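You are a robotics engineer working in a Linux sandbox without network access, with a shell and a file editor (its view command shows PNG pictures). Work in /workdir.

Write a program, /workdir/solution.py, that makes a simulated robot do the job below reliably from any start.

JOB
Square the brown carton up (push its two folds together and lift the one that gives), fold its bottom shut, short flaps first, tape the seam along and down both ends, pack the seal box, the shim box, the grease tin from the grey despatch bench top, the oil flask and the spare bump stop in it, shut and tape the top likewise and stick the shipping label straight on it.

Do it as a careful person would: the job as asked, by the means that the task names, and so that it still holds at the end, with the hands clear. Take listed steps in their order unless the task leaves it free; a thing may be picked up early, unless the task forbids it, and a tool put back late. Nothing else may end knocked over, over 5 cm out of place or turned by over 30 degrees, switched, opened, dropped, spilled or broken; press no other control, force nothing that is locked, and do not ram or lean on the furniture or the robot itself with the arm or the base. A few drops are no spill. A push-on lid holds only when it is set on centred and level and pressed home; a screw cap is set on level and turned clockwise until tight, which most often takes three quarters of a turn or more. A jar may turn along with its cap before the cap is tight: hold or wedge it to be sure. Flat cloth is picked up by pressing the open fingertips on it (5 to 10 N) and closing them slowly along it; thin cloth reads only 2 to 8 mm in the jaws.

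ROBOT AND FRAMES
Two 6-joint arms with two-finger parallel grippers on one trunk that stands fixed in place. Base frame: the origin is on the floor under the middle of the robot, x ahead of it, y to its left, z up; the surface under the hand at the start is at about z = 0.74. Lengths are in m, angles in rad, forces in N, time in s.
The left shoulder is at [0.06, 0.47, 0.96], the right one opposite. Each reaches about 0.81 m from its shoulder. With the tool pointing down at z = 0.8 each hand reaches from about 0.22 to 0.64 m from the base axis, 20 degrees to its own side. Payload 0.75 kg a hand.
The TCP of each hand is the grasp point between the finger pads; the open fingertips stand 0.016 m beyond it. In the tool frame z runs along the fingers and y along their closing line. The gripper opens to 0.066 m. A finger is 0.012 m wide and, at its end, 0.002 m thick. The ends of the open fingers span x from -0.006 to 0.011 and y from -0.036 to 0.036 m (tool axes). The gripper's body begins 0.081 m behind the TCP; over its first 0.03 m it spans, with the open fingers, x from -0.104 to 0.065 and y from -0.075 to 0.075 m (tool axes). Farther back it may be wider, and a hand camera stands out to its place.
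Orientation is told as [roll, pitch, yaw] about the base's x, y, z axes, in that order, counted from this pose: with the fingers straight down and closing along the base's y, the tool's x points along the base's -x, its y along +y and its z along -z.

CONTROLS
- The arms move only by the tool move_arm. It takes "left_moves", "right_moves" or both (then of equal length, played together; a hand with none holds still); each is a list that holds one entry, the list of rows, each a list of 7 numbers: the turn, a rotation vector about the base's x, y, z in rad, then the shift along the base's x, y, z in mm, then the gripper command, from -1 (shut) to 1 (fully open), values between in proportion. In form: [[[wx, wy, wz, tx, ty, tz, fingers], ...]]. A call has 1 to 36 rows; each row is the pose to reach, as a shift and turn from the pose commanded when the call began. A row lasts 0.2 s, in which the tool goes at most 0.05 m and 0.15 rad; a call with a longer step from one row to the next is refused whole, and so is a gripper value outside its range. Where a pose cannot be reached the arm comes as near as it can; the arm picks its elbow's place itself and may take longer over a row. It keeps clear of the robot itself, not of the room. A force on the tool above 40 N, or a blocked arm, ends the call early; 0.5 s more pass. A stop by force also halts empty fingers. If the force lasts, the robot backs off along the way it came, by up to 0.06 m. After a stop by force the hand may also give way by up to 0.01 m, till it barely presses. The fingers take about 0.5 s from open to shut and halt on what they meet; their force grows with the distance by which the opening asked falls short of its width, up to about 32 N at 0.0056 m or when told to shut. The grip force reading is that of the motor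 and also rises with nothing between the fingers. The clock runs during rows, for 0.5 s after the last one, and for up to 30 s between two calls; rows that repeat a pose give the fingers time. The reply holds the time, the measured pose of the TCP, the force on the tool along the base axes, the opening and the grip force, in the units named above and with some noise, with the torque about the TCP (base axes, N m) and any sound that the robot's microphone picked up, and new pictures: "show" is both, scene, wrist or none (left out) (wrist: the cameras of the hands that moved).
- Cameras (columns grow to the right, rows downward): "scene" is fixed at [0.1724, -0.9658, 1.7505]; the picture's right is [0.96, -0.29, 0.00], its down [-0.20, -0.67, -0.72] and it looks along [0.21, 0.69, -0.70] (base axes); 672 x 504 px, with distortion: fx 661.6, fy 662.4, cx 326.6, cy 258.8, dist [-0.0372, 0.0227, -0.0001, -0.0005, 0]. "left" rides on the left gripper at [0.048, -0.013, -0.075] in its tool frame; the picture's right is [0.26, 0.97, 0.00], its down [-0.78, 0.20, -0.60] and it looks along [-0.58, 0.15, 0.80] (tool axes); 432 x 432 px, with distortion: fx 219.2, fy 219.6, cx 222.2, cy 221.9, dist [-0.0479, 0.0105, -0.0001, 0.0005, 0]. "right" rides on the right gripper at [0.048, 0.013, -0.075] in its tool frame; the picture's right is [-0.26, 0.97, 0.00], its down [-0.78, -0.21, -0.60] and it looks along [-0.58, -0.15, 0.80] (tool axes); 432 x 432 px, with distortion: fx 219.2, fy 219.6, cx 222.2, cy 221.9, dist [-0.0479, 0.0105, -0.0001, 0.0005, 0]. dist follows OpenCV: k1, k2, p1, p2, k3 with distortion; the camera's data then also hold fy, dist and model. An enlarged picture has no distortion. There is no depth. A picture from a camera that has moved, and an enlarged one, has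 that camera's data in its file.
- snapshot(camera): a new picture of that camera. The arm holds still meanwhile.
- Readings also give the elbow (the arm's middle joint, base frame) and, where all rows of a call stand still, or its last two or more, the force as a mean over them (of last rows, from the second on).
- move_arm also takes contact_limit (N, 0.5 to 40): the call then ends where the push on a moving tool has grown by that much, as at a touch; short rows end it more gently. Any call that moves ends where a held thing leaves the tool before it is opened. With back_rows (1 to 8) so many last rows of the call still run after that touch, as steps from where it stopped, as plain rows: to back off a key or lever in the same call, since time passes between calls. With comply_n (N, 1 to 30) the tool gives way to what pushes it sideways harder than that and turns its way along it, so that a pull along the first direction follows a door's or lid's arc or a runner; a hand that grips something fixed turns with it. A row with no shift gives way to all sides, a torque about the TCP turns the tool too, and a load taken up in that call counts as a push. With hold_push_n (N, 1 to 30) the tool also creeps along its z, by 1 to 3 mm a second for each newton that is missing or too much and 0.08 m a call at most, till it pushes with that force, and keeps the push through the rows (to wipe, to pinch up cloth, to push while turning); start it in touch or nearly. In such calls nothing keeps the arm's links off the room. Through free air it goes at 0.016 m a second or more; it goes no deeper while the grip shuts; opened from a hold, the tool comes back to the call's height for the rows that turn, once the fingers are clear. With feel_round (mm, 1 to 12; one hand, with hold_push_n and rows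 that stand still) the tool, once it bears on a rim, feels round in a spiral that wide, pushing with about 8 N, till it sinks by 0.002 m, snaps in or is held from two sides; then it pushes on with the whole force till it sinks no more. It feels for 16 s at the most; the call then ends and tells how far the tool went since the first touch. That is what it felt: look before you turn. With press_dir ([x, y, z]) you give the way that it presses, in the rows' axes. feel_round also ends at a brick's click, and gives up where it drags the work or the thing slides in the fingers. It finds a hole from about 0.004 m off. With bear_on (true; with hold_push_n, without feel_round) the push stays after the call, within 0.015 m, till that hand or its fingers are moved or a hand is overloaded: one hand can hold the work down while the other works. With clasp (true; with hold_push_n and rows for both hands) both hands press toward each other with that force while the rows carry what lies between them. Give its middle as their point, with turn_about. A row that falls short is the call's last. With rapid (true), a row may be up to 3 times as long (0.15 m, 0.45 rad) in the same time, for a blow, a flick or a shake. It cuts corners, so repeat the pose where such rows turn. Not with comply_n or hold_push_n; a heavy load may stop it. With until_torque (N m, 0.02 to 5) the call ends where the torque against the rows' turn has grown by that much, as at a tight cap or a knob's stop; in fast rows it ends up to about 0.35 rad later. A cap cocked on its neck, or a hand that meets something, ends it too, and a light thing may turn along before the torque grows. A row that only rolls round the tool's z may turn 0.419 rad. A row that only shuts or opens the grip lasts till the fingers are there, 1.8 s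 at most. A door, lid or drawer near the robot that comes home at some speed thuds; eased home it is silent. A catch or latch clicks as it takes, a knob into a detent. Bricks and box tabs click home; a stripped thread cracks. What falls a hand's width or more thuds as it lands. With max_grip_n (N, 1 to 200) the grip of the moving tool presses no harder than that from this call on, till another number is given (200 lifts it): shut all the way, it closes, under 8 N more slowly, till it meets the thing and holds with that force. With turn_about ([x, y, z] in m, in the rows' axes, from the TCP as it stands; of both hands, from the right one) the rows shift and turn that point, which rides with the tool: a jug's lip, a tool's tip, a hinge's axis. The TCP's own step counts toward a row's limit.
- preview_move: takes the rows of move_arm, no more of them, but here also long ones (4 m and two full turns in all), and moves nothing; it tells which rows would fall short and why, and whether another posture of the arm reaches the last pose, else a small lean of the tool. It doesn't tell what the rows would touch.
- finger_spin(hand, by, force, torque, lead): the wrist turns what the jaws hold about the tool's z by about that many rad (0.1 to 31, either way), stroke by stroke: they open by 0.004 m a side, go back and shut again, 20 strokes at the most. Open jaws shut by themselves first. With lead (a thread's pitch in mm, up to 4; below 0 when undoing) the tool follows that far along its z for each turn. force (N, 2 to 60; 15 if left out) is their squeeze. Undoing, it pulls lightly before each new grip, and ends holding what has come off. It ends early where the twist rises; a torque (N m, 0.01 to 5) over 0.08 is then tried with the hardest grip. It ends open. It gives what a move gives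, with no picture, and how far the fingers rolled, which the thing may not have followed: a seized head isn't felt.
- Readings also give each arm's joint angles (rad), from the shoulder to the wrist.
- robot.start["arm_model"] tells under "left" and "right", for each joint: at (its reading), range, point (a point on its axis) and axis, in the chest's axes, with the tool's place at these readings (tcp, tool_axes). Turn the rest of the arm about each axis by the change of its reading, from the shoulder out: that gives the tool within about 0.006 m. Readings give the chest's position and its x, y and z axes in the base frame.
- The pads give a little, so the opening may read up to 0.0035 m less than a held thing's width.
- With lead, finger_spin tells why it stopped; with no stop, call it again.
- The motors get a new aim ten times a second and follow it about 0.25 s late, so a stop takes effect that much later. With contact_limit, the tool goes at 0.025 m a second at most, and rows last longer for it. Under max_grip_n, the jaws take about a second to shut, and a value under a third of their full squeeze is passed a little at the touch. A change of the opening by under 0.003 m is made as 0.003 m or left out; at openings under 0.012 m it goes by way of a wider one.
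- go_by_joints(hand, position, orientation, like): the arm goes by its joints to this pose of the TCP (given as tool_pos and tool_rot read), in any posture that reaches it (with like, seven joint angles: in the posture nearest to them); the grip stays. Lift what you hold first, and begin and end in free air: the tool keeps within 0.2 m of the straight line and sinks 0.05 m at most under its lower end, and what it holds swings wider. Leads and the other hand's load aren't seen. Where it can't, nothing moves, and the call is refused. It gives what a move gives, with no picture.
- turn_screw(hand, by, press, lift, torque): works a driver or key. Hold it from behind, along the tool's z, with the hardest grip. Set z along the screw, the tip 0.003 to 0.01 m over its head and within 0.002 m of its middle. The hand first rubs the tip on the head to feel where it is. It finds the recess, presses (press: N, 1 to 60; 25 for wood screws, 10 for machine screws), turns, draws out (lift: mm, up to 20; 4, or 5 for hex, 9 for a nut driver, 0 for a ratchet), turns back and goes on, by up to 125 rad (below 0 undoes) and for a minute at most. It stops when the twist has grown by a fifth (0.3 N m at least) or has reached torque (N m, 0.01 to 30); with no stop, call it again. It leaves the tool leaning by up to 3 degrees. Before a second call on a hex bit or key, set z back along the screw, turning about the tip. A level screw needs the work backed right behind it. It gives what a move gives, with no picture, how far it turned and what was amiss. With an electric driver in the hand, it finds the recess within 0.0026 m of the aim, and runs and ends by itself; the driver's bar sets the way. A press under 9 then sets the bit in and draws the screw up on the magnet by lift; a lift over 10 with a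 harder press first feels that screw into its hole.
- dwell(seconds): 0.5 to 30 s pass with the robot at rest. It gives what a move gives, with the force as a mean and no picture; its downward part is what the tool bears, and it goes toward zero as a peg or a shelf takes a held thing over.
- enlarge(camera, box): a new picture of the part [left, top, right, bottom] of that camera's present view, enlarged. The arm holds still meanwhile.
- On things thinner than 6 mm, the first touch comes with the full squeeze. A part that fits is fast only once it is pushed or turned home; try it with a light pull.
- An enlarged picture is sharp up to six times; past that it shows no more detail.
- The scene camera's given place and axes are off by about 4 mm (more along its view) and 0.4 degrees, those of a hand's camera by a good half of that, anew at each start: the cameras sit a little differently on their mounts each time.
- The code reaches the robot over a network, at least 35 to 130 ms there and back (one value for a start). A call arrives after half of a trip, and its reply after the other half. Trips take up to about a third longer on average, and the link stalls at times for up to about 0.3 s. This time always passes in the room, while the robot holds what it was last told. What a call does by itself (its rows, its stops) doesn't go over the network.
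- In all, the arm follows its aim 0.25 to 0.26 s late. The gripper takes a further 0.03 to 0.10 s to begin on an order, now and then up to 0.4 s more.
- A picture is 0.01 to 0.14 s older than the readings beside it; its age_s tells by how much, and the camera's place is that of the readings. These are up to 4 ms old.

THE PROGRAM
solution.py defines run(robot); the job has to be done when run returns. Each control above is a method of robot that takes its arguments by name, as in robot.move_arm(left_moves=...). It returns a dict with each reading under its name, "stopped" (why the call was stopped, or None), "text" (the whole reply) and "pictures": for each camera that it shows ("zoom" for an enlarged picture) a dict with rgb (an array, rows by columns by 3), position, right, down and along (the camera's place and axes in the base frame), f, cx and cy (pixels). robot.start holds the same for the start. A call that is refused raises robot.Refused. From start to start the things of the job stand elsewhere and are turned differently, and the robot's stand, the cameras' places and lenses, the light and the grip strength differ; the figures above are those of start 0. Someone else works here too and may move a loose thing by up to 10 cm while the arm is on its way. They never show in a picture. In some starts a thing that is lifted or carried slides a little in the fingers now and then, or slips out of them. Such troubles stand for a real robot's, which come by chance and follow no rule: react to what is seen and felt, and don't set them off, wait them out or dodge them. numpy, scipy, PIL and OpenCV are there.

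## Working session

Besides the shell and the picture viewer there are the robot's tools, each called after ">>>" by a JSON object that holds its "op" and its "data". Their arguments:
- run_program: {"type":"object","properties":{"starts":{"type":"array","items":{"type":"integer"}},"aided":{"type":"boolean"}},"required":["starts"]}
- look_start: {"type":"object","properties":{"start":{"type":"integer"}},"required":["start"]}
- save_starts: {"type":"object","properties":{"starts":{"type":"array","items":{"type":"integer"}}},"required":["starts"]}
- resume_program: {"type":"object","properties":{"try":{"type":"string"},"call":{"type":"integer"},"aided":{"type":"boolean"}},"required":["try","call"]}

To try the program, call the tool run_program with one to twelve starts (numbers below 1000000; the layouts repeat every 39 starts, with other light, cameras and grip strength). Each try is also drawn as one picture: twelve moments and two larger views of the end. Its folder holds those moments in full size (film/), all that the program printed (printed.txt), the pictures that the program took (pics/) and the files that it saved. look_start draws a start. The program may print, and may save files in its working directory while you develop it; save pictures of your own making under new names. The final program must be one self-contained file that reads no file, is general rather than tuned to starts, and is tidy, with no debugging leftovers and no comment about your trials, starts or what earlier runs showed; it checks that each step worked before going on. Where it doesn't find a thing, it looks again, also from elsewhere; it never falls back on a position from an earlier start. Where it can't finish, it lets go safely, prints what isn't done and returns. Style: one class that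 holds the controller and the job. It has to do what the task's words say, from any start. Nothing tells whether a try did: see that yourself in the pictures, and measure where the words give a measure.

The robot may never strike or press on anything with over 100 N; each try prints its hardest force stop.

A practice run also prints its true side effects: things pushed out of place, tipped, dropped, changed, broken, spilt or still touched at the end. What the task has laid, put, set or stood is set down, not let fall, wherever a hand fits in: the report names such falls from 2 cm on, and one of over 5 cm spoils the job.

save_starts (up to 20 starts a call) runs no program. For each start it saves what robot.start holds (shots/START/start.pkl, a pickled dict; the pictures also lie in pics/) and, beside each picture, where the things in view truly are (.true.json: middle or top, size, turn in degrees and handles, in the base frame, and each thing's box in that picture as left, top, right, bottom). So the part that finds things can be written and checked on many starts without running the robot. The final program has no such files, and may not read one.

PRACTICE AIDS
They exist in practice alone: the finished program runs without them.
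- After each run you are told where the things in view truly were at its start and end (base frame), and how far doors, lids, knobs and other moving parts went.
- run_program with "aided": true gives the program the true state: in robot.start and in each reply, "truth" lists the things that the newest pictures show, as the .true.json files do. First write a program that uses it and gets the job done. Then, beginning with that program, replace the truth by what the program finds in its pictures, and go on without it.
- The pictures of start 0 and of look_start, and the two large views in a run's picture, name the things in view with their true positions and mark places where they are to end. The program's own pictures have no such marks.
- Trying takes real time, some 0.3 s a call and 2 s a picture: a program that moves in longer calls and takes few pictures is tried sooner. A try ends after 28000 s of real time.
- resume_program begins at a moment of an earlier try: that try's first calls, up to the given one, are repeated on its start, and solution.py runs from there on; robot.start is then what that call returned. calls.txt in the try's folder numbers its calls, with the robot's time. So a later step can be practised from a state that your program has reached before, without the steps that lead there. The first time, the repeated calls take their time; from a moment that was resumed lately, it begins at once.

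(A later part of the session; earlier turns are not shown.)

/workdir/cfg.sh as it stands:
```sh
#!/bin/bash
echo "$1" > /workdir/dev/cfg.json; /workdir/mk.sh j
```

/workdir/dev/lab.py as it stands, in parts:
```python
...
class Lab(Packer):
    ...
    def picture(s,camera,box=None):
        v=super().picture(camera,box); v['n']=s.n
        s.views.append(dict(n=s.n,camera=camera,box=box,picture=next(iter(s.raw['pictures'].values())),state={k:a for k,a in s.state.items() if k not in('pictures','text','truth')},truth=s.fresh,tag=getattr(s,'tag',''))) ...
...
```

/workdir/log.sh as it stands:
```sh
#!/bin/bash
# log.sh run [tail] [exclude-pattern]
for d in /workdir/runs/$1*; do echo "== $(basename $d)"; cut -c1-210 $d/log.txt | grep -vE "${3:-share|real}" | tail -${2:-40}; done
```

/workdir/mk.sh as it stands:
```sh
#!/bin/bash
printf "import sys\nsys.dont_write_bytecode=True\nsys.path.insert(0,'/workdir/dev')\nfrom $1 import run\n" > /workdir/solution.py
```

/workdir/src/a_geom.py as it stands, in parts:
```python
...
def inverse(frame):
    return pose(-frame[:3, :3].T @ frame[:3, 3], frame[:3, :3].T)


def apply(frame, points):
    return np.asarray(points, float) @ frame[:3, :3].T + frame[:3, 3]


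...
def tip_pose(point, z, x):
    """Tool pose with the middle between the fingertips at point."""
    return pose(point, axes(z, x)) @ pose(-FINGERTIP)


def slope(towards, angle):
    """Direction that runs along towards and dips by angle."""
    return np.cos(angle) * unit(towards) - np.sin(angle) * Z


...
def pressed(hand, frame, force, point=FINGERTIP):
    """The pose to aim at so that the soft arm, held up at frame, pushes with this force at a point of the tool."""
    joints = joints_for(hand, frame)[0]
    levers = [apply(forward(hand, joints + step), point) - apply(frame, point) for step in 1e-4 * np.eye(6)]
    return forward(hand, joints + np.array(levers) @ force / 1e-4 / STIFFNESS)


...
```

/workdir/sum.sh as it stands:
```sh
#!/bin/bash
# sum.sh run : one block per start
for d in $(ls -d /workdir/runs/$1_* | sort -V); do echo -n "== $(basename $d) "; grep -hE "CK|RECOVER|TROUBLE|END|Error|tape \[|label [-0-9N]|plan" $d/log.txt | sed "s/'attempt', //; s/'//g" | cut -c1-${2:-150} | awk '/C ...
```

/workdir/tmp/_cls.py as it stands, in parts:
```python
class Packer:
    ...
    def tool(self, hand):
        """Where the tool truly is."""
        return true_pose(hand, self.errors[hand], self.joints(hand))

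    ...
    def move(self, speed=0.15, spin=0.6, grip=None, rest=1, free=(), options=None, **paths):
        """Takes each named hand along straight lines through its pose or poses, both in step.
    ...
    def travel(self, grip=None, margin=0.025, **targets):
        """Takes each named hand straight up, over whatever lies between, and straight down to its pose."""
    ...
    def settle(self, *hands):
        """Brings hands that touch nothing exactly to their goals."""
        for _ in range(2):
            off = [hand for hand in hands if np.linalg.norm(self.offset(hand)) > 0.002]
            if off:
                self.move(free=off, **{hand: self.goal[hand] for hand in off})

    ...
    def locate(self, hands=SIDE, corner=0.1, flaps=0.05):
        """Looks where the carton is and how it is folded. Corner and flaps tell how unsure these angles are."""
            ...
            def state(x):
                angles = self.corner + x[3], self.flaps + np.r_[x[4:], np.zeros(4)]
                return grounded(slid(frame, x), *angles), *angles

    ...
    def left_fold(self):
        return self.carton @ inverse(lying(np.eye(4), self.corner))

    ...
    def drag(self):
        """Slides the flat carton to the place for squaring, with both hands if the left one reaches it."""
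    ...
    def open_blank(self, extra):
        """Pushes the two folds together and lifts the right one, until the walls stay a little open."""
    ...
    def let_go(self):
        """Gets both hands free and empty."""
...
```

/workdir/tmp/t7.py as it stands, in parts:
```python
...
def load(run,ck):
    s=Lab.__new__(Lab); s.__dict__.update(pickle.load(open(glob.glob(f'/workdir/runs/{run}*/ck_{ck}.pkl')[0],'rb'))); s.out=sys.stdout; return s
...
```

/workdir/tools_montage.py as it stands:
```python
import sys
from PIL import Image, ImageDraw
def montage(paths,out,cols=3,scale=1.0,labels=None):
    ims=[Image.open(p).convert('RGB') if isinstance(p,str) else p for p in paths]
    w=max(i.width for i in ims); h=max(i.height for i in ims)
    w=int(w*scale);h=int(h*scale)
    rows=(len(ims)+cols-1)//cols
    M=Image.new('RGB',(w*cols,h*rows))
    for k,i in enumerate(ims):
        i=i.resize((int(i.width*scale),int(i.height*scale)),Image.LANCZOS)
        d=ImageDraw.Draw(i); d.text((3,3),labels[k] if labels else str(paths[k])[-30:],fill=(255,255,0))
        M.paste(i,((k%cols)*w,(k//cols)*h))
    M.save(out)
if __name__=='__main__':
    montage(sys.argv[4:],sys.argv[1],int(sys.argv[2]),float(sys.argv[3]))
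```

```bash
cd /workdir; cat src/d_look.py src/g_tape.py
```

```text
    # ------------------------------------------------------------ looking

    def picture(self, camera, box=None):
        """A view through a camera, with the parts that the arms hide marked as not known."""
        if camera in SIDE:
            self.call("dwell", seconds=0.5)
        if box is None:
            reply = self.call("snapshot", camera=camera)
        else:
            reply = self.call("enlarge", camera=camera, box=[int(edge) for edge in box])
        picture = next(iter(reply["pictures"].values()))
        lens, rgb = straighten(picture)
        view = dict(lens=lens, camera=camera, mount=camera_pose(picture))
        if camera in SIDE:
            view.update(joints=self.joints(camera), mount=inverse(self.reading(camera)) @ view["mount"])
        eye, hidden = self.eye(view), np.zeros(rgb.shape[:2], np.uint8)
        grey = bench_colour(view, eye, rgb)
        self.grey[camera] = self.grey[camera] if grey is None else grey
        view.update(colour_maps(rgb / self.grey[camera]))
        for hand in SIDE:
            if hand == camera:
                for side in (-1, 1):
                    finger = (FINGER_HULL + self.opening(hand) / 2 * Y) * [1, side, 1]
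                    fill_hull(hidden, project(view, inverse(self.tool(hand)) @ eye, finger))
                continue
            for middle, radius in zip(*arm_balls(hand, self.joints(hand), self.opening(hand))):
                depth = (middle - eye[:3, 3]) @ eye[:3, 2]
                if depth > 0.02:
                    size = (radius + 0.015) / depth * view["lens"][0, 0]
                    cv2.circle(hidden, np.clip(project(view, eye, middle), -9000, 9000).astype(int).tolist(), int(size), 1, -1)
        hidden &= (view["value"] < 0.7) & (view["tape"] < 0.5)
        view["known"] = 1 - cv2.dilate(hidden, np.ones((5, 5))).astype(np.float32)
        return view

    def eye(self, view, errors=None):
        """Where the view's camera truly was."""
        camera = view["camera"]
        errors = (errors or self.errors)[camera]
        mount = nudged(view["mount"], errors[12:])
        return true_pose(camera, errors, view["joints"]) @ mount if camera in SIDE else mount

    def above(self, views, names, height, low, high, step):
        return from_above(views, [self.eye(view) for view in views], names, height, low, high, step)

    def facing(self, hand, place, target, roll=0.0):
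        """Tool pose with the hand's camera at place and target in the part of its picture that the fingers leave free."""
        mount = self.mount[hand]
        sight = axes(mount[:3, :3] @ [0, -0.4, 1], X)
        home = unit((shoulder(hand) - place) * [1, 1, 0])
        turn = axes(np.asarray(target) - place, rot(Z * roll) @ home - 0.3 * Z) @ sight.T
        return pose(place - turn @ mount[:3, 3], turn)

    def viewpoints(self, hand, target, places, rolls=(0, 0.6, -0.6, 1.2, -1.2), other=None):
        """Those poses for a look at target from these places that the arm can take in free air."""
        other = self.aim[OTHER[hand]] if other is None else joints_for(OTHER[hand], other)[0]
        for place in places:
            for roll in rolls:
                frame = self.facing(hand, np.array(place, float), target, roll)
                joints, margin = joints_for(hand, frame)
                if margin > 0.12 and self.clearance(hand, joints, other) > 0.035:
                    yield frame

    def look(self, hand, target, places):
        """A view of target from the first of these places that the hand can get to, as a list."""
        for frame in self.viewpoints(hand, target, places):
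            self.travel(grip={hand: 1}, **{hand: frame})
            return [self.picture(hand)]
        return []

    def withdraw(self, *hands):
        """Takes hands up and to their own sides."""
        self.travel(**{hand: pose([0.26, 0.36 * SIDE[hand] - 0.12, 1.06], TOOL_DOWN) for hand in hands})

    def overview(self):
        """Views that together show the whole bench."""
        views = []
        for hand, targets in (("right", [(0.42, -0.6), (0.48, -0.22)]), ("left", [(0.36, -0.04), (0.55, 0.2), (0.32, 0.28)])):
            for x, y in targets:
                places = [(x - back, y + SIDE[hand] * 0.04, z) for back in (0.06, 0.1, 0.15) for z in (1.14, 1.2)]
                views += self.look(hand, [x, y, TABLE], places)
            self.withdraw(hand)
        return views + [self.picture("scene")]

    def views_of(self, target, hands, turn=0.0):
        """Views of target by these hands, each from its own side, and by the scene camera."""
        frames = {}
        for hand in hands:
            way = bearing(shoulder(hand) - target) + SIDE[hand] * turn
            places = [target + out * heading(way + aside) + up * Z
                      for out, up in ((0.25, 0.29), (0.29, 0.26), (0.19, 0.35)) for aside in (0, 0.4, -0.4)]
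            for frame in islice(self.viewpoints(hand, target, places, other=frames.get(OTHER[hand])), 1):
                frames[hand] = frame
        if frames:
            self.travel(grip=dict.fromkeys(frames, 1), **frames)
        return [self.picture(camera) for camera in [*frames, "scene"]]

    def calibrate(self, views):
        """Finds the flat carton and, from views of it in many postures, how the arms and cameras truly stand."""
        views = list(views)
        maps, grid, _ = self.above(views, ["card"], TABLE + 0.007, (0.05, -0.75), (0.8, 0.25), 0.005)
        score, fold = match(maps, grid, BLANK, np.arange(-170, -9, 4) * DEG)
        if score < 0.4:
            raise Trouble("the flat carton was not found")
        middle, fold = fold[:3, 3], fold @ pose([-(LENGTH + WIDTH) / 2, 0, -0.007])
        chance = np.random.default_rng(0)
        for hand in ("right", "left"):
            places = middle + chance.uniform([-0.28, -0.3, 0.22], [0.06, 0.36, 0.42], (150, 3))
            frames = list(self.viewpoints(hand, middle, places, (-1.3, -0.6, 0, 0.6, 1.3)))
            postures = np.array([joints_for(hand, frame)[0] for frame in frames]) * [2, 2, 2, 1, 1, 0.7]
            nearest, chosen = np.linalg.norm(postures - postures.mean(axis=0), axis=1), []
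            for _ in range(7):
                chosen.append(nearest.argmax())
                nearest = np.minimum(nearest, np.linalg.norm(postures - postures[chosen[-1]], axis=1))
            for k in sorted(chosen, key=lambda k: postures[k, 5]):
                self.travel(**{hand: frames[k]})
                views.append(self.picture(hand))
            self.withdraw(hand)

        seen = {hand: np.r_[np.zeros(12), camera_shift([view for view in views if view["camera"] == hand]), 0, 0, 0] for hand in SIDE}

        def errors(x):
            return {"left": seen["left"] + x[4:22], "right": seen["right"] + x[22:40], "scene": np.r_[np.zeros(12), x[40:]]}

        def scene(x):
            corner = 2 * DEG + x[3]
            return carton_panels(lying(slid(fold, x), corner), corner), [self.eye(view, errors(x)) for view in views]

        arm = [0.012] * 3 + [0.05] * 3 + [0.007] * 3 + [0.01] * 3 + [0.0005] * 3 + [0.005] * 3
        spread = [0.05, 0.05, 0.2, 0.004] + arm + arm + [0.005] * 3 + [0.007] * 3
        x, share = fit_outline(views, scene, spread, (0.06, 0.04, 0.02, 0.01, 0.005, 0.003, 0.002))
        if share < 0.5:
            raise Trouble("the cameras' views of the flat carton do not agree")
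        self.errors = errors(x)
        self.goal = {hand: self.tool(hand) for hand in SIDE}
        self.note_carton(lying(slid(fold, x), 2 * DEG), 2 * DEG, np.zeros(8))

    def note_carton(self, frame, corner, flaps):
        self.carton, self.corner, self.flaps = grounded(frame, corner, flaps), corner, np.array(flaps)
        self.blocks["carton"], self.postures = carton_block(self.carton, corner, flaps), [self.carton]

    def locate(self, hands=SIDE, corner=0.1, flaps=0.05):
        """Looks where the carton is and how it is folded. Corner and flaps tell how unsure these angles are."""

        def fit(frame):
            def state(x):
                angles = self.corner + x[3], self.flaps + np.r_[x[4:], np.zeros(4)]
                return grounded(slid(frame, x), *angles), *angles

            x, share = fit_shape(views, [self.eye(view) for view in views], lambda x: carton_panels(*state(x)), ("card", "tape"), spread)
            return share, state(x)

        for turn in (0, 0.6, -0.5):
            views = self.views_of(self.carton[:3, 3], hands, turn)
            spread = np.r_[0.03, 0.03, 0.15, corner, np.broadcast_to(flaps, 4)] * (1 + 3 * abs(turn))
            share, found = max(map(fit, self.postures), key=lambda result: result[0])
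            if share > 0.45:
                self.note_carton(*found)
                return share
        raise Trouble("the carton was not found in the shape that it should have")

    def find(self, name, views, low, high, step, angles):
        """Where a thing stands on the bench within these bounds, or None."""
        length, width, height, pattern = THINGS[name]
        maps, grid, _ = self.above(views, {part[0] for part in pattern}, TABLE + height, low, high, step)
        score, frame = match(maps, grid, pattern, [0] if length == width else angles)
        return shifted(frame, -height * Z) if score > 0.52 else None

    def find_near(self, name, views, place, within=0.13, degrees=180):
        """Finds a thing near a place and heading, first roughly and then closely, and notes where it is."""
        size, angles = THINGS[name][0] + 0.02, bearing(place[:, 0]) + np.arange(-degrees, degrees + 1, 10) * DEG
        place = self.find(name, views, place[:2, 3] - size - within, place[:2, 3] + size + within, 0.003, angles)
        if place is not None:
            angles = bearing(place[:, 0]) + np.arange(-10, 10.1) * DEG
            place = self.find(name, views, place[:2, 3] - size, place[:2, 3] + size, 0.0012, angles)
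        if place is not None:
            self.places[name], self.blocks[name] = place, thing_block(name, place)
        return place

    def spot(self, name):
        """Looks for a thing from close by where it was last, then from elsewhere, then all over the bench."""
        if name in self.places:
            target = apply(self.places[name], THINGS[name][2] * Z)
            hand = min(SIDE, key=lambda hand: np.linalg.norm(target - shoulder(hand)) - 0.03 * SIDE[hand])
            way = bearing(shoulder(hand) - target)
            for aside, height in ((0, 0.25), (1.2, 0.32), (-1.2, 0.32)):
                places = [target + out * heading(way + aside) + height * Z for out in (0.04, 0.08, 0.12, 0.17, 0.22)]
                if self.find_near(name, self.look(hand, target, places), self.places[name]) is not None:
                    return self.places[name]
        if self.find_near(name, self.overview(), pose([0.45, -0.55 if name == "tape gun" else 0, TABLE]), 0.45) is None:
            raise Trouble(f"the {name} was not found")
        return self.places[name]

    # ------------------------------------------------------------ taping

    def take_gun(self):
        """Raises the tape gun's handle in a light grip, so that it pivots to a steep lean in the fingers, then grips it hard."""

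        def choose(place):
            blocks = self.around("tape gun")
            return max((gun_grasp(lean) for lean in (40, 35, 30, 25, 20)), key=lambda grasp: self.merit("right", place @ grasp, blocks))

        self.pick("tape gun", "right", choose, 12)
        self.gun_picked = self.places["tape gun"] @ inverse(self.held["right"][1])
        if not self.holds("right"):
            self.release("right", 0.02)
            raise Trouble("the tape gun was not gripped")
        pivot = (GUN_LEAN + 5) * DEG - np.arccos(-self.gun_picked[2, 2])
        self.move(speed=0.05, rest=3, right=self.raised("right", 0.19 * np.sin(pivot)))
        self.move(grip={"right": -1}, rest=6, options={"max_grip_n": 200})
        self.move(speed=0.08, free=["right"], right=self.raised("right", 0.12))
        self.held["right"] = "tape gun", inverse(gun_grasp(GUN_LEAN))

    def sight_gun(self):
        """Holds the tape gun over the carton's far end, and sees how it has come to sit in the fingers."""
        for station in ((0.16, 0.105), (0.13, 0.095), (0.18, 0.12)):
            grasp = inverse(self.held["right"][1])
            self.travel(right=leaned("right", gun_frame(self.carton, *station, 90) @ grasp))
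            views, tool = [self.picture("left"), self.picture("scene")], self.tool("right")
            x, share = fit_shape(views, [self.eye(view) for view in views], lambda x: tape_boxes(tool @ inverse(nudged(grasp, x))),
                                 ("tape", "red"), [0.008, 0.002, 0.005, 0.01, 0.25, 0.01])
            if share > 0.3:
                self.held["right"] = "tape gun", inverse(nudged(grasp, x))
                return share
        raise Trouble("the tape gun was not seen in the hand")

    def return_gun(self):
        """Lays the tape gun back; its head comes down first and turns it level in the fingers."""
        self.travel(right=leaned("right", shifted(self.gun_picked, 0.12 * Z)))
        self.move(free=["right"], right=shifted(self.gun_picked, 0.06 * Z))
        self.move(speed=0.03, right=self.gun_picked)
        self.held["right"] = "tape gun", inverse(self.gun_picked) @ self.places["tape gun"]
        self.release("right", 0.022)
        self.move(free=["right"], right=[self.back_off("right", 0.025), shifted(self.back_off("right", 0.025), 0.12 * Z)])

    def roll(self, *stations, speed=0.04):
        """Takes the gun's roller through stations (x, z, dip, push along x, push along z) of the carton; gives where it got to."""
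        gun = self.held["right"][1]
        self.move(speed=speed, right=[pressed("right", gun_frame(self.carton, x + 0.001 * along, z + 0.0005 * up, dip) @ inverse(gun),
                                              self.carton[:3, :3] @ [along, 0, up], apply(gun, ROLLER))
                                      for x, z, dip, along, up in stations])
        return apply(inverse(self.carton) @ self.tool("right") @ gun, ROLLER)

    def tape_far_end(self):
        """Rolls the tape up the far end, feeling for the wall and its edge, and on to the top."""
        self.move(speed=0.04, left=on_long_flap("left", self.carton, 90, 0.028))
        self.roll((AT_END + 0.022, AT_TOP + 0.025, 90, 0, 0), (AT_END + 0.018, 0.016, 90, 0, 0), speed=0.08)
        self.rest_free(["right"])
        wall = self.roll((AT_END + 0.005, 0.009, 90, 0, 0), (AT_END, 0.009, 90, -2.5, 0), speed=0.025)[0]
        self.roll((wall, 0.009, 90, -4.5, 0), (wall, 0.045, 90, -4.5, 0), speed=0.03)
        for z in np.arange(-0.012, 0.03, 0.005):
            if self.roll((wall, AT_TOP + z, 90, -3.5, 0), speed=0.03)[0] < wall - 0.018:
                break
        else:
            raise Trouble("the roller did not get over the far edge")
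        self.roll((wall - 0.027, AT_TOP, 88, 0, -7), speed=0.025)
        if self.roll((0.04, AT_TOP, 80, -1, -8))[0] > 0.075:
            raise Trouble("the roller does not run along the seam")

    def tape_near_end(self):
        """Rolls the tape on along the seam and down the near end, and cuts it there."""
        level = self.roll((-0.03, AT_TOP, 60, -1, -7), (-0.08, AT_TOP, 36, -1, -6.5), (-0.1, AT_TOP, 35, -1, -6.5))[2]
        for x in np.arange(-0.115, -0.165, -0.005):
            x, _, z = self.roll((x, AT_TOP, 35, -1, -6), speed=0.03)
            if z < level - 0.01:
                break
        else:
            raise Trouble("the roller did not get over the near edge")
        wall = self.roll((x, 0.044, 35, 1, 0), (x + 0.003, 0.044, 35, 3, 0), speed=0.03)[0]
        self.roll((wall, 0.044, 35, 5, 0), (wall, 0.016, 35, 5, 0), speed=0.03)
        self.roll((wall, 0.017, 56, 3.5, 0))
        self.roll((-0.16, 0.017, 56, 0, 0), (-0.17, 0.12, 56, 0, 0), speed=0.06)
        self.rest_free(["right"])

    def run_tape(self):
        """Tapes the seam and both ends, while the left hand holds the carton: astride the seam, then beside it."""
        carton = self.carton
        self.tape_far_end()
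        lifted = on_long_flap("left", carton, 90, -0.012)
        self.move(speed=0.06, free=["left"], left=[lifted, shifted(lifted, carton[:3, :3] @ [-0.02, 0, 0.028])])
        self.move(free=["left"], left=beside_seam(carton, -0.025))
        self.move(speed=0.05, left=beside_seam(carton, 0.024))
        self.tape_near_end()
        self.move(speed=0.06, free=["left"], left=[beside_seam(carton, -0.012), leaned("left", shifted(beside_seam(carton, 0), 0.08 * Z + 0.05 * carton[:3, 1]))])

    def tape_shares(self):
        """How much of the far end's upper part, of the seam and of the near end's upper part is seen to be taped."""
        carton, views = self.carton, []
        for hand, end in (("right", 1), ("left", -1)):
            target = apply(carton, [end * (LENGTH / 2 - 0.01), 0, ON_END - 0.01])
            places = [target + carton[:3, :3] @ [end * out, SIDE[hand] * aside, up]
                      for out, aside, up in ((0.17, 0.04, 0.17), (0.15, 0.1, 0.17), (0.12, 0.16, 0.17), (0.09, 0.16, 0.22))]
            views += self.look(hand, target, places)
        views.append(self.picture("scene"))
        down = np.linspace([LENGTH / 2 + CARD, 0, ON_END - 0.012], [LENGTH / 2 + CARD, 0, ON_END - 0.036], 6)
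        seam = np.linspace([-0.106, 0, ON_END], [0.106, 0, ON_END], 40)
        shares = []
        for line, normal in ((down, X), (seam, Z), (down * [-1, 1, 1], -X)):
            points = apply(carton, line[:, None] + np.array([-0.006, 0.006, -0.06, -0.05, 0.05, 0.06])[:, None] * Y)
            taped = np.zeros((len(line), 2), bool)
            for view in views:
                eye = self.eye(view)
                if unit(eye[:3, 3] - points[0, 0]) @ carton[:3, :3] @ normal > 0.15:
                    saturation = sample(view["saturation"], project(view, eye, points))
                    taped |= saturation[:, :2] > max(0.45, np.median(saturation[:, 2:]) + 0.1)
            shares.append(taped.all(axis=1).mean())
        return np.array(shares)

    def seal(self):
        """Folds the long flaps over the short ones and tapes them."""
        self.shift(self.work_place)
        self.fold_long_flaps()
        self.spot("tape gun")
        self.take_gun()
        self.sight_gun()
        self.run_tape()
        self.return_gun()
        self.locate(corner=0.03, flaps=0.02)
        if (self.tape_shares() < [0.8, 0.92, 0.8]).any():
            raise Trouble("the tape does not cover the seam and both ends")
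```

```bash
cd /workdir; ./sum.sh 095 170; grep -E "locate|RECOVER|CK|text" runs/095_start7/log.txt | cut -c1-200 | tail -30
```

```text
== 095_start1 [62 96] plan (0.37,0.08,-90) (0.40,-0.06,-38) (0.39,-0.03,-75) edges 0.28 0.40 t 4.0 [seal box, shim box, grease tin, oil flask, spare bump stop]
survey:63 clear:174 square:289 stand:307 short1:322 
[398 674] tape [1. 1. 1.]
bottom:399 turn:430 seal:460 shim:490 grease:518 oil:547 spare:577 
[593 978] RECOVER the short flaps do not give [fold_short_flaps]
[618 1019] RECOVER the short flaps do not give [fold_short_flaps]
[643 1060] RECOVER the short flaps do not give [fold_short_flaps]
[668 1100] RECOVER the short flaps do not give [fold_short_flaps]
[668 1100] TROUBLE the short flaps do not give [fold_short_flaps]
== 095_start2 [62 93] plan (0.37,0.04,-90) (0.35,-0.08,-38) (0.36,-0.03,-83) edges 0.23 0.35 t 4.9 [seal box, shim box, grease tin, oil flask, spare bump stop]
survey:63 clear:167 square:282 stand:299 short1:314 
[375 648] RECOVER the right hand has no free way to [ 0.46 -0.67  0.88] [seal, return_gun, travel]
[433 773] RECOVER the right hand has no free way to [ 0.46 -0.67  0.88] [seal, return_gun, travel]
[492 899] RECOVER the right hand has no free way to [ 0.47 -0.67  0.88] [seal, return_gun, travel]
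[569 1060] tape [1. 1. 1.]
bottom:570 turn:601 seal:630 shim:659 grease:687 oil:716 spare:744 short2:771 
[819 1456] RECOVER the carton could not be set at its place [seal, shift]
[887 1545] RECOVER the carton could not be set at its place [seal, shift]
== 095_start4 [62 90] plan (0.37,-0.10,-90) (0.35,-0.10,-38) (0.33,-0.07,-83) edges 0.19 0.25 t 7.5 [seal box, shim box, grease tin, oil flask, spare bump stop]
survey:63 clear:178 
[230 344] RECOVER the flat carton could not be slid to its place [square, drag]
[290 432] RECOVER the flat carton could not be slid to its place [square, drag]
[416 620] RECOVER a move was stopped (stopped in row 6 (left hand): the force on the tool passed its limit at 40 N (the readings are from after the stop); the commanded p
[508 763] RECOVER a move was stopped (stopped in row 12 (right hand): the force on the tool passed its limit at 43 N (the readings are from after the stop); the commanded
[508 763] TROUBLE a move was stopped (stopped in row 12 (right hand): the force on the tool passed its limit at 43 N (the readings are from after the stop); the commanded
== 095_start7 [62 94] plan (0.35,-0.04,-74) (0.39,-0.06,-38) (0.33,-0.05,-83) edges 0.20 0.36 t 8.3 [seal box, shim box, grease tin, oil flask, spare bump stop]
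survey:63 clear:169 
[309 491] RECOVER the carton does not stay square [square]
[466 731] RECOVER the carton does not stay square [square]
[608 952] RECOVER the carton does not stay square [square]
[751 1173] RECOVER the carton does not stay square [square]
[751 1173] TROUBLE the carton does not stay square [square]
== 095_start9 [62 106] plan (0.35,-0.00,-90) (0.39,-0.06,-38) (0.35,-0.05,-83) edges 0.21 0.35 t 7.0 [seal box, shim box, grease tin, oil flask, spare bump stop]
survey:63 clear:173 square:223 stand:241 short1:256 
[277 498] RECOVER the long flaps do not lie flat [seal, fold_long_flaps]
[285 508] RECOVER the right arm cannot reach [ 0.44 -0.19  1.02] [seal, shift, tow, travel, solve]
[293 518] RECOVER the right arm cannot reach [ 0.44 -0.19  1.02] [seal, shift, tow, travel, solve]
[301 527] RECOVER the right arm cannot reach [ 0.44 -0.19  1.02] [seal, shift, tow, travel, solve]
[301 527] TROUBLE the right arm cannot reach [ 0.44 -0.19  1.02] [seal, shift, tow, travel, solve]
== 095_start10 [82 132] RECOVER the seal box was not found [prepare, survey, spot]
[170 263] RECOVER the seal box was not found [prepare, survey, spot]
[258 395] RECOVER the seal box was not found [prepare, survey, spot]
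[346 526] RECOVER the seal box was not found [prepare, survey, spot]
[346 526] TROUBLE the seal box was not found [prepare, survey, spot]
== 095_start13 [62 102] plan (0.37,0.02,-98) (0.39,-0.06,-38) (0.33,-0.05,-83) edges 0.20 0.40 t 2.9 [seal box, shim box, grease tin, spare bump stop]
survey:63 clear:149 
[197 319] RECOVER a move was stopped (stopped in row 5 (right hand): the force on the tool passed its limit at 40 N (the readings are from after the stop); the commanded 
[212 350] RECOVER a move was stopped (stopped in row 12 (right hand): the force on the tool passed its limit at 40 N (the readings are from after the stop); the commanded
square:221 
[229 383] RECOVER the carton is not between the hands [stand_up, carry, check]
stand:240 short1:256 
[335 596] tape [1. 1. 0.]
[335 596] RECOVER the tape does not cover the seam and both ends [seal]
[409 744] tape [1. 1. 1.]
bottom:410 turn:441 seal:470 shim:498 grease:526 oil:555 spare:584 
[600 1047] RECOVER the left arm cannot reach [0.35 0.04 0.8 ] [fold_short_flaps, move, solve]
== 095_start25 [62 102] plan (0.44,0.04,-82) (0.43,-0.06,-38) (0.44,0.01,-69) edges 0.33 0.35 t 4.8 [seal box, shim box, grease tin, spare bump stop]
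survey:63 clear:172 
[315 504] RECOVER the carton does not stay square [square]
[461 733] RECOVER the carton does not stay square [square]
[606 962] RECOVER the carton does not stay square [square]
square:756 stand:773 short1:788 
[809 1324] RECOVER the long flaps do not lie flat [seal, fold_long_flaps]
[817 1334] RECOVER the right arm cannot reach [ 0.5  -0.17  1.01] [seal, shift, tow, travel, solve]
[329 516] locate [ 0.413 -0.244] -74 err [ 0.  3. -1. -0.] moved [ 7. -7.  0.] th 2/2 [ 1  0 -1  1] [0 0 0 0 0 0 0 0]
[350 551] locate [ 0.415 -0.256] -74 err [-0.  2. -1. -0.] moved [  3. -16.  -1.] th 2/2 [ 2  0 -1  1] [0 0 0 0 0 0 0 0]
[362 567] locate [ 0.412 -0.242] -74 err [ 0.  3. -1. -0.] moved [ 5. -5.  0.] th 2/2 [ 1  0 -1  1] [0 0 0 0 0 0 0 0]
[382 601] locate [ 0.412 -0.253] -74 err [-0.  2. -1. -0.] moved [  2. -15.  -1.] th 2/2 [ 2  0 -1  1] [0 0 0 0 0 0 0 0]
[394 617] locate [ 0.41  -0.241] -73 err [ 0.  3. -1. -0.] moved [ 4. -4.  1.] th 2/2 [ 2  0 -1  1] [0 0 0 0 0 0 0 0]
[412 646] locate [ 0.411 -0.246] -74 err [-0.  3. -1. -0.] moved [ 0. -5. -1.] th 1/2 [ 2  0 -1  1] [0 0 0 0 0 0 0 0]
[432 679] locate [ 0.413 -0.256] -74 err [-0.  3. -1. -0.] moved [  3. -15.  -1.] th 1/2 [ 2  0 -1  1] [0 0 0 0 0 0 0 0]
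[444 696] locate [ 0.412 -0.246] -74 err [-0.  3. -1. -0.] moved [ 6. -8.  0.] th 2/2 [ 2  0 -1  1] [0 0 0 0 0 0 0 0]
[466 731] locate [ 0.413 -0.258] -74 err [-0.  3. -1. -0.] moved [  2. -17.  -0.] th 1/2 [ 2  0 -1  1] [0 0 0 0 0 0 0 0]
[466 731] RECOVER the carton does not stay square ['attempt', 'square']
[474 740] locate [ 0.413 -0.258] -74 err [ 0.  3. -1. -0.] moved [ 0.  0. -0.] th 2/2 [ 1  0 -1  0] [0 0 0 0 0 0 0 0]
[486 756] locate [ 0.411 -0.24 ] -74 err [-0.  3. -1. -0.] moved [ 4. -3.  0.] th 1/2 [ 1  0 -1  1] [0 0 0 0 0 0 0 0]
[506 790] locate [ 0.412 -0.25 ] -74 err [ 0.  3. -1. -0.] moved [  3. -13.  -0.] th 1/2 [ 1  0 -1  1] [0 0 0 0 0 0 0 0]
[522 816] locate [ 0.413 -0.253] -75 err [-0.  3. -1. -0.] moved [ 1. -3. -1.] th 1/2 [ 2  0 -1  1] [0 0 0 0 0 0 0 0]
[542 850] locate [ 0.415 -0.262] -75 err [-0.  3. -1. -0.] moved [  3. -14.  -0.] th 1/2 [ 2  0 -1  1] [0 0 0 0 0 0 0 0]
[554 866] locate [ 0.411 -0.243] -74 err [-0.  3. -1. -0.] moved [ 5. -6.  0.] th 2/2 [ 2  0 -1  1] [0 0 0 0 0 0 0 0]
[575 901] locate [ 0.413 -0.254] -74 err [-0.  3. -1. -0.] moved [  3. -15.  -0.] th 2/2 [ 2  0 -1  1] [0 0 0 0 0 0 0 0]
[587 917] locate [ 0.41  -0.241] -74 err [-0.  3. -1. -0.] moved [ 3. -4.  0.] th 1/2 [ 2  0 -1  1] [0 0 0 0 0 0 0 0]
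[608 952] locate [ 0.412 -0.25 ] -74 err [-0.  3. -1. -0.] moved [  3. -14.  -1.] th 1/2 [ 2  0 -1  1] [0 0 0 0 0 0 0 0]
[608 952] RECOVER the carton does not stay square ['attempt', 'square']
[616 961] locate [ 0.412 -0.25 ] -74 err [ 0.  3. -1. -0.] moved [0. 0. 0.] th 2/2 [ 1  2 -1  1] [0 0 0 0 0 0 0 0]
[632 988] locate [ 0.413 -0.253] -75 err [-0.  3. -1. -0.] moved [ 1. -3. -1.] th 2/2 [ 2  1 -1  1] [0 0 0 0 0 0 0 0]
[644 1004] locate [ 0.411 -0.241] -74 err [ 0.  3. -1. -0.] moved [ 5. -4.  0.] th 2/2 [ 2  1 -1  1] [0 0 0 0 0 0 0 0]
[664 1037] locate [ 0.412 -0.252] -74 err [-0.  3. -1. -0.] moved [  2. -16.  -1.] th 2/2 [ 2  0 -1  1] [0 0 0 0 0 0 0 0]
[686 1072] locate [ 0.416 -0.263] -75 err [-0.  3. -1. -0.] moved [  5. -15.  -1.] th 2/2 [ 2  0 -1  1] [0 0 0 0 0 0 0 0]
[698 1089] locate [ 0.413 -0.244] -74 err [ 0.  3. -1. -0.] moved [ 7. -7. -0.] th 2/2 [ 2  0 -1  1] [0 0 0 0 0 0 0 0]
[719 1124] locate [ 0.413 -0.254] -75 err [ 0.  3. -1. -0.] moved [  1. -14.  -1.] th 2/2 [ 2  0 -1  1] [0 0 0 0 0 0 0 0]
[731 1140] locate [ 0.41  -0.241] -74 err [ 0.  3. -1. -0.] moved [ 4. -4.  0.] th 2/2 [ 2  0 -1  1] [0 0 0 0 0 0 0 0]
[751 1173] locate [ 0.413 -0.251] -74 err [ 0.  3. -1. -0.] moved [  4. -14.  -0.] th 2/2 [ 2  0 -1  1] [0 0 0 0 0 0 0 0]
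[751 1173] RECOVER the carton does not stay square ['attempt', 'square']
```

```bash
cd /workdir; ./cfg.sh '{"resume":["095_start7","clear"],"stop":"square","fatal":1,"film":["open_blank"],"verbose":["square"],"r":0.26,"patch":"p3"}'
cat > dev/p3.py <<'E'
def square(s):
    s.drag(); s.ck('dragged'); s.open_blank(0)
    raise KeyboardInterrupt
J.square=square
E
grep -c . runs/095_start7/calls.txt; python3 - <<'E'
import pickle
d=pickle.load(open('/workdir/runs/095_start7/ck_clear.pkl','rb'))
for k,v in d['truth'].items():
    if 'wall' in k or 'carton' in k: print(k,v); 
    if k=='left wall': break
E
```

```text
751
carton {'name': 'brown carton', 'centre': [0.444, -0.126, 0.742], 'size': [0.24, 0.101, 0.004], 'yaw': -92.0, 'tilt': 0, 'foot_top_z': [0.74, 0.743]}
back wall {'name': 'brown carton back wall', 'centre': [0.439, -0.296, 0.752], 'moves': 'turns', 'axis': [-1.0, 0.03, 0.0], 'pivot': [0.436, -0.416, 0.75], 'now': 178.0, 'shut_open': [90.0, 0.0]}
left wall {'name': 'brown carton left wall', 'centre': [0.445, -0.091, 0.749], 'moves': 'turns', 'axis': [-1.0, 0.03, 0.0], 'pivot': [0.443, -0.176, 0.75], 'now': 2.0, 'shut_open': [90.0, 0.0]}
```

>>> {"op": "resume_program", "data": {"try": "095_start7", "call": 169, "aided": true}}

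```text
start 7: the program ran to its end; ended at 325 s after 48 calls; force stops 0; side effects: none; picture: runs/096_start7/film.png
truly, at the start (base frame, m): brown carton middle [0.444, -0.126, 0.742], turned -92.0 degrees; seal box middle [0.276, 0.214, 0.756], turned -94.0 degrees; brown carton inside top [0.399, -0.125, 0.828], turned -92.0 degrees; shim box middle [0.239, 0.03, 0.751], turned -119.0 degrees; grease tin middle [0.24, -0.174, 0.753], turned 69.0 degrees; oil flask middle [0.383, 0.125, 0.755], turned 79.0 degrees; spare bump stop middle [0.251, -0.049, 0.76], turned -81.0 degrees; shipping label middle [0.516, 0.103, 0.815], turned -103.0 degrees; brown carton back wall middle [0.439, -0.296, 0.752], turned to 178.0 degrees (shut 90.0, open 0.0); brown carton back bottom flap middle [0.346, -0.293, 0.752], turned to 0.0 degrees (shut 90.0, open 0.0); brown carton back top flap middle [0.533, -0.298, 0.752], turned to 0.0 degrees (shut 90.0, open 0.0); brown carton front bottom flap middle [0.35, -0.123, 0.742], turned to 0.0 degrees (shut 90.0, open 0.0); brown carton left wall middle [0.445, -0.091, 0.749], turned to 2.0 degrees (shut 90.0, open 0.0); label feeder middle [0.541, 0.098, 0.777], turned -103.0 degrees; brown carton left bottom flap middle [0.355, -0.088, 0.749], turned to 0.0 degrees (shut 90.0, open 0.0); brown carton front top flap middle [0.538, -0.129, 0.742], turned to 0.0 degrees (shut 90.0, open 0.0)
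truly, at the end (base frame, m): brown carton middle [0.397, -0.161, 0.742], turned -74.0 degrees; seal box middle [0.371, 0.299, 0.756], turned -168.0 degrees; brown carton inside top [0.354, -0.173, 0.828], turned -74.0 degrees; shim box middle [0.256, 0.294, 0.751], turned -126.0 degrees; grease tin middle [0.62, 0.312, 0.753], turned 128.0 degrees; oil flask middle [0.501, 0.298, 0.755], turned 157.0 degrees; spare bump stop middle [0.394, 0.217, 0.76], turned 51.0 degrees; shipping label middle [0.516, 0.103, 0.815], turned -103.0 degrees; brown carton back bottom flap middle [0.353, -0.35, 0.752], turned to 0.0 degrees (shut 90.0, open 0.0); brown carton left wall middle [0.387, -0.127, 0.749], turned to 2.0 degrees (shut 90.0, open 0.0); brown carton left bottom flap middle [0.301, -0.151, 0.749], turned to 0.0 degrees (shut 90.0, open 0.0); brown carton left top flap middle [0.474, -0.102, 0.749], turned to 0.0 degrees (shut 90.0, open 0.0); brown carton front bottom flap middle [0.306, -0.186, 0.742], turned to 0.0 degrees (shut 90.0, open 0.0); brown carton back wall middle [0.443, -0.324, 0.752], turned to 178.0 degrees (shut 90.0, open 0.0); brown carton front top flap middle [0.487, -0.135, 0.742], turned to 0.0 degrees (shut 90.0, open 0.0); label feeder middle [0.541, 0.098, 0.777], turned -103.0 degrees
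truly, parts that move: brown carton back wall turns from 90 (shut) to 0 (open) degrees: 178 at the start, 178 to 178 on the way, 178 at the end; brown carton back bottom flap turns from 90 (shut) to 0 (open) degrees: 0 at the start, 0 to 0 on the way, 0 at the end; brown carton back top flap turns from 90 (shut) to 0 (open) degrees: 0 at the start, 0 to 0 on the way, 0 at the end; brown carton front bottom flap turns from 90 (shut) to 0 (open) degrees: 0 at the start, 0 to 0 on the way, 0 at the end; brown carton left wall turns from 90 (shut) to 0 (open) degrees: 2 at the start, 2 to 2 on the way, 2 at the end; brown carton left bottom flap turns from 90 (shut) to 0 (open) degrees: 0 at the start, 0 to 0 on the way, 0 at the end; brown carton front top flap turns from 90 (shut) to 0 (open) degrees: 0 at the start, 0 to 0 on the way, 0 at the end; brown carton left top flap turns from 90 (shut) to 0 (open) degrees: 0 at the start, 0 to 0 on the way, 0 at the end
```

```bash
cd /workdir; ./log.sh 096_start7 70 "share|real|film" | cut -c1-170 | tail -45; cat dev/m.py
```

```text
== 096_start7
[172 275]   press_along 0.2850 L [ 0.447 -0.045  0.779] e[ 1. -0.  2.] F[-3  4  3] o0.0660 R [ 0.435 -0.337  0.775] e[-1. -1. -2.] F[-1  0  3] o0.0660
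[173 278]   press_along 0.2824 L [ 0.449 -0.049  0.767] e[ 4. -4. -3.] F[-12  16   7] o0.0660 R [ 0.437 -0.337  0.769] e[ 1. -1. -2.] F[-7 -3  9] o0.0660
[174 281]   press_along 0.2720 L [ 0.386 -0.087  0.766] e[26. -6. -4.] F[-7 21 18] o0.0650 R [ 0.446 -0.359  0.769] e[ 6.  2. -2.] F[-4 -1  5] o0.0660
[175 283]   press_along 0.2673 L [ 0.366 -0.096  0.766] e[  6. -15.  -5.] F[  4 -10  10] o0.0658 R [ 0.446 -0.358  0.769] e[ 6.  3. -2.] F[-3  1  7] o0.0660
[176 284]   press_along 0.2726 L [ 0.365 -0.09   0.82 ] e[  5.  -9. -11.] F[  8 -17  -4] o0.0660 R [ 0.442 -0.358  0.826] e[ 2.  3. -5.] F[-2  0 -7] o0.0660
[182 288] locate [ 0.415 -0.228] -74 err [ 0.  3. -1. -0.] moved [8. 9. 0.] th 2/2 [0 0 0 0] [0 0 0 0 0 0 0 0]
[183 290] CK dragged 183
[185 296]   open_blank 0.4446 L [ 0.351 -0.006  0.765] e[1. 1. 0.] F[ 0 -1  3] o0.0660 R [ 0.476 -0.45   0.768] e[-2. -0. -1.] F[-9  2  4] o0.0660
[187 296]       tips [-226.    3.   -3.] [218.   7.   2.]
[188 298]   settle 0.4454 L [ 0.351 -0.006  0.764] e[ 0.  1. -0.] F[ 1 -2  3] o0.0660 R [ 0.479 -0.45   0.769] e[ 0. -0. -0.] F[-10   3   2] o0.0660
[189 299]   open_blank 0.4443 L [ 0.351 -0.008  0.755] e[ 0. -1.  1.] F[-6 10  6] o0.0660 R [ 0.481 -0.45   0.76 ] e[ 3. -0.  1.] F[-9  2  4] o0.0660
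[190 299]       tips [-224.   -7.   -2.] [220.  -0.  -3.]
[191 301]   open_blank 0.4154 L [ 0.361 -0.024  0.755] e[4. 5. 1.] F[-11  20   8] o0.0660 R [ 0.479 -0.438  0.764] e[  7. -12.   5.] F[11 -7 -3] o0.0660
[192 301]       tips [-213.   -7.   -4.] [202.   3.  -5.]
[193 302]   open_blank 0.3942 L [ 0.361 -0.025  0.755] e[4. 3. 2.] F[-5 11  9] o0.0660 R [ 0.472 -0.419  0.779] e[2. 1. 3.] F[ 6 -1 -8] o0.0660
[194 302]       tips [-214.   -7.   -5.] [180.  18.  -2.]
[195 304]   open_blank 0.3913 L [ 0.361 -0.026  0.755] e[4. 2. 2.] F[-1  5 10] o0.0660 R [ 0.473 -0.415  0.796] e[ 5. -2.  3.] F[10 -2 -6] o0.0660
[196 304]       tips [-213.   -7.   -4.] [176.  36.  -3.]
[197 305]   open_blank 0.3865 L [ 0.361 -0.026  0.755] e[4. 2. 2.] F[-2  5 10] o0.0660 R [ 0.47  -0.407  0.819] e[ 4. -0.  3.] F[10 -2 -4] o0.0660
[198 305]       tips [-213.   -7.   -4.] [168.  58.  -3.]
[199 306]   open_blank 0.3780 L [ 0.361 -0.026  0.755] e[4. 2. 2.] F[-1  6  9] o0.0660 R [ 0.466 -0.394  0.845] e[3. 1. 3.] F[11 -1 -5] o0.0660
[200 306]       tips [-213.   -7.   -4.] [153.  85.  -2.]
[201 308]   open_blank 0.3703 L [ 0.357 -0.028  0.754] e[ 1. -3.  2.] F[  8 -12  -6] o0.0660 R [ 0.461 -0.379  0.881] e[ 3. -1.  4.] F[ 8 -1 -4] o0.0660
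[202 308]       tips [-214.   -6.    3.] [134. 121.  -3.]
[203 310]   open_blank 0.3515 L [ 0.354 -0.026  0.753] e[-1. -3.  2.] F[  7 -10  -8] o0.0660 R [ 0.452 -0.348  0.908] e[2. 0. 3.] F[10 -1 -3] o0.0660
[204 310]       tips [-215.   -5.    5.] [102. 147.  -2.]
[205 312]   open_blank 0.3245 L [ 0.354 -0.025  0.753] e[-1. -2.  2.] F[ 7 -9 -7] o0.0660 R [ 0.442 -0.309  0.925] e[4. 0. 3.] F[11  0 -1] o0.0660
[206 312]       tips [-215.   -5.    4.] [ 61. 164.  -3.]
[207 315]   open_blank 0.4098 L [ 0.355 -0.021  0.755] e[-0. -1.  1.] F[-6 11  3] o0.0660 R [ 0.472 -0.423  0.834] e[ 1. -0.  3.] F[-9  2  3] o0.0660
[208 315]       tips [-223.   -7.    3.] [179.  73.  -1.]
[209 316]   open_blank 0.4679 L [ 0.349 -0.003  0.783] e[ 0. -3.  1.] F[  8 -13  -5] o0.0660 R [ 0.483 -0.461  0.861] e[1. 0. 2.] F[-11   3   1] o0.0660
[210 316]       tips [-243.   22.    3.] [218. 100.  -2.]
[217 325] locate [ 0.42 -0.24] -74 err [-0.  3. -1. -0.] moved [  6. -16.  -1.] th 2/2 [ 1  0 -1  0] [0 0 0 0 0 0 0 0]
import sys,glob,os
sys.path.insert(0,'/workdir')
from tools_montage import montage
# usage: m.py run pattern start stop step cols scale
run=sys.argv[1]; fs=sorted(glob.glob(f'/workdir/runs/{run}*/pics/*{sys.argv[2]}*.png'))
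a,b,st,cols=map(int,sys.argv[3:7]); fs=fs[a:b:st]
montage(fs,'/workdir/tmp/m1.png',cols,float(sys.argv[7]),[os.path.basename(f)[:-4] for f in fs])
```

```bash
cd /workdir; python3 dev/m.py 096 zoom 0 4 1 2 1.0; python3 -c "
from PIL import Image; print(Image.open('/workdir/tmp/m1.png').size)"
```

```text
(1344, 1012)
```

View /workdir/tmp/m1.png

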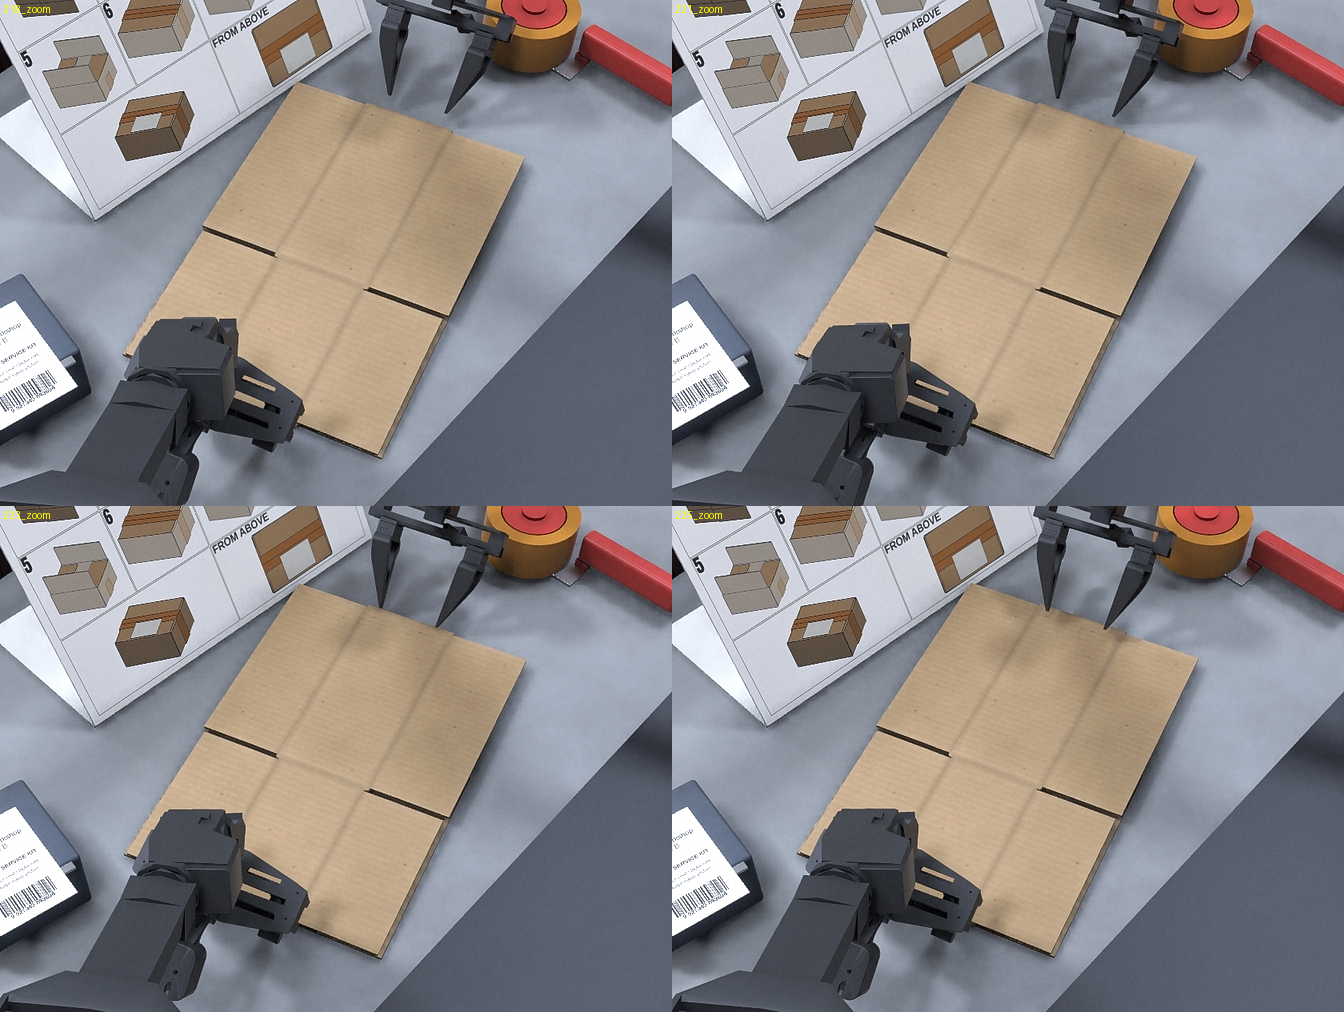

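```bash
cd /workdir; ./cfg.sh '{"resume":["096_start7","dragged"],"stop":"square","fatal":1,"r":0.26,"patch":"p3"}'
cat > dev/p3.py <<'E'
def edge_pose(fold,x,z,sign,dip):
    # front tip edge at x, lower tip edge at z
    return fold@tip_pose([x-sign*0.005*np.sin(dip),0,z+0.005*np.cos(dip)],slope(sign*X,dip),X if sign>0 else -Z)
def truth_line(s,tag):
    s.truth={}; s.picture('scene'); T=s.truth
    g=lambda n,k:T[n][k] if n in T else None
    fold=s.fold0
    tips=[(apply(inverse(fold)@s.tool(h),FINGERTIP)*1e3).round(0) for h in SIDE]
    s.p(tag,'th',g('left wall','now'),g('back wall','now'),'z',g('carton','centre') and T['carton']['centre'][2],g('back wall','centre') and T['back wall']['centre'][2],*tips,[np.round(s.state[h+'_force']@fold[:3,:3]).astype(int).tolist() for h in SIDE])
def trial(s,dl,dr,lift):
    s.p('TRIAL',dl,dr,lift)
    fold=s.fold0=s.left_fold(); x=fold[:3,0]
    def hands(gap,z,F=0,down=0,h=0,dr_down=None):
        dd=down if dr_down is None else dr_down
        return dict(left=pressed('left',edge_pose(fold,-gap,z,1,dl*DEG),F*x-down*Z),
                    right=pressed('right',edge_pose(fold,LENGTH+WIDTH+gap,z+h,-1,dr*DEG),-F*x-dd*Z))
    s.travel(grip={'left':1,'right':1},**hands(.012,.06))
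    s.move(free=SIDE,**hands(.012,.012)); s.settle(*SIDE)
    s.move(speed=.015,**hands(.012,0,0,3)); truth_line(s,'down')
    s.move(speed=.03,**hands(0,0,6,3)); truth_line(s,'6N')
    for F in (6,10,14,18,22,26):
        s.move(speed=.03,**hands(0,0,F,3,lift,0)); truth_line(s,f'{F}N')
        if s.truth.get('left wall',{}).get('now',180-s.truth.get('back wall',{}).get('now',178))>4: break
    s.move(speed=.04,**hands(0,0,4,1,lift,0))
    s.move(speed=.04,**hands(0.002,0.002,0,0,0,0))
    s.move(free=SIDE,**hands(.02,.04))
    s.locate(corner=.05,flaps=.02)
def square(s):
    for a in ((68,38,.018),(68,80,.018),(58,38,.018),(58,80,.018),(68,55,.018)):
        try: trial(s,*a)
        except Trouble as e: s.p('T',e); s.let_go(); s.locate(corner=.05,flaps=.02)
    raise KeyboardInterrupt
J.square=square
_steps=J.steps
J.steps=lambda s:[('dragged',None)]+_steps(s)[2:]
E
```

```text
(no output)
```

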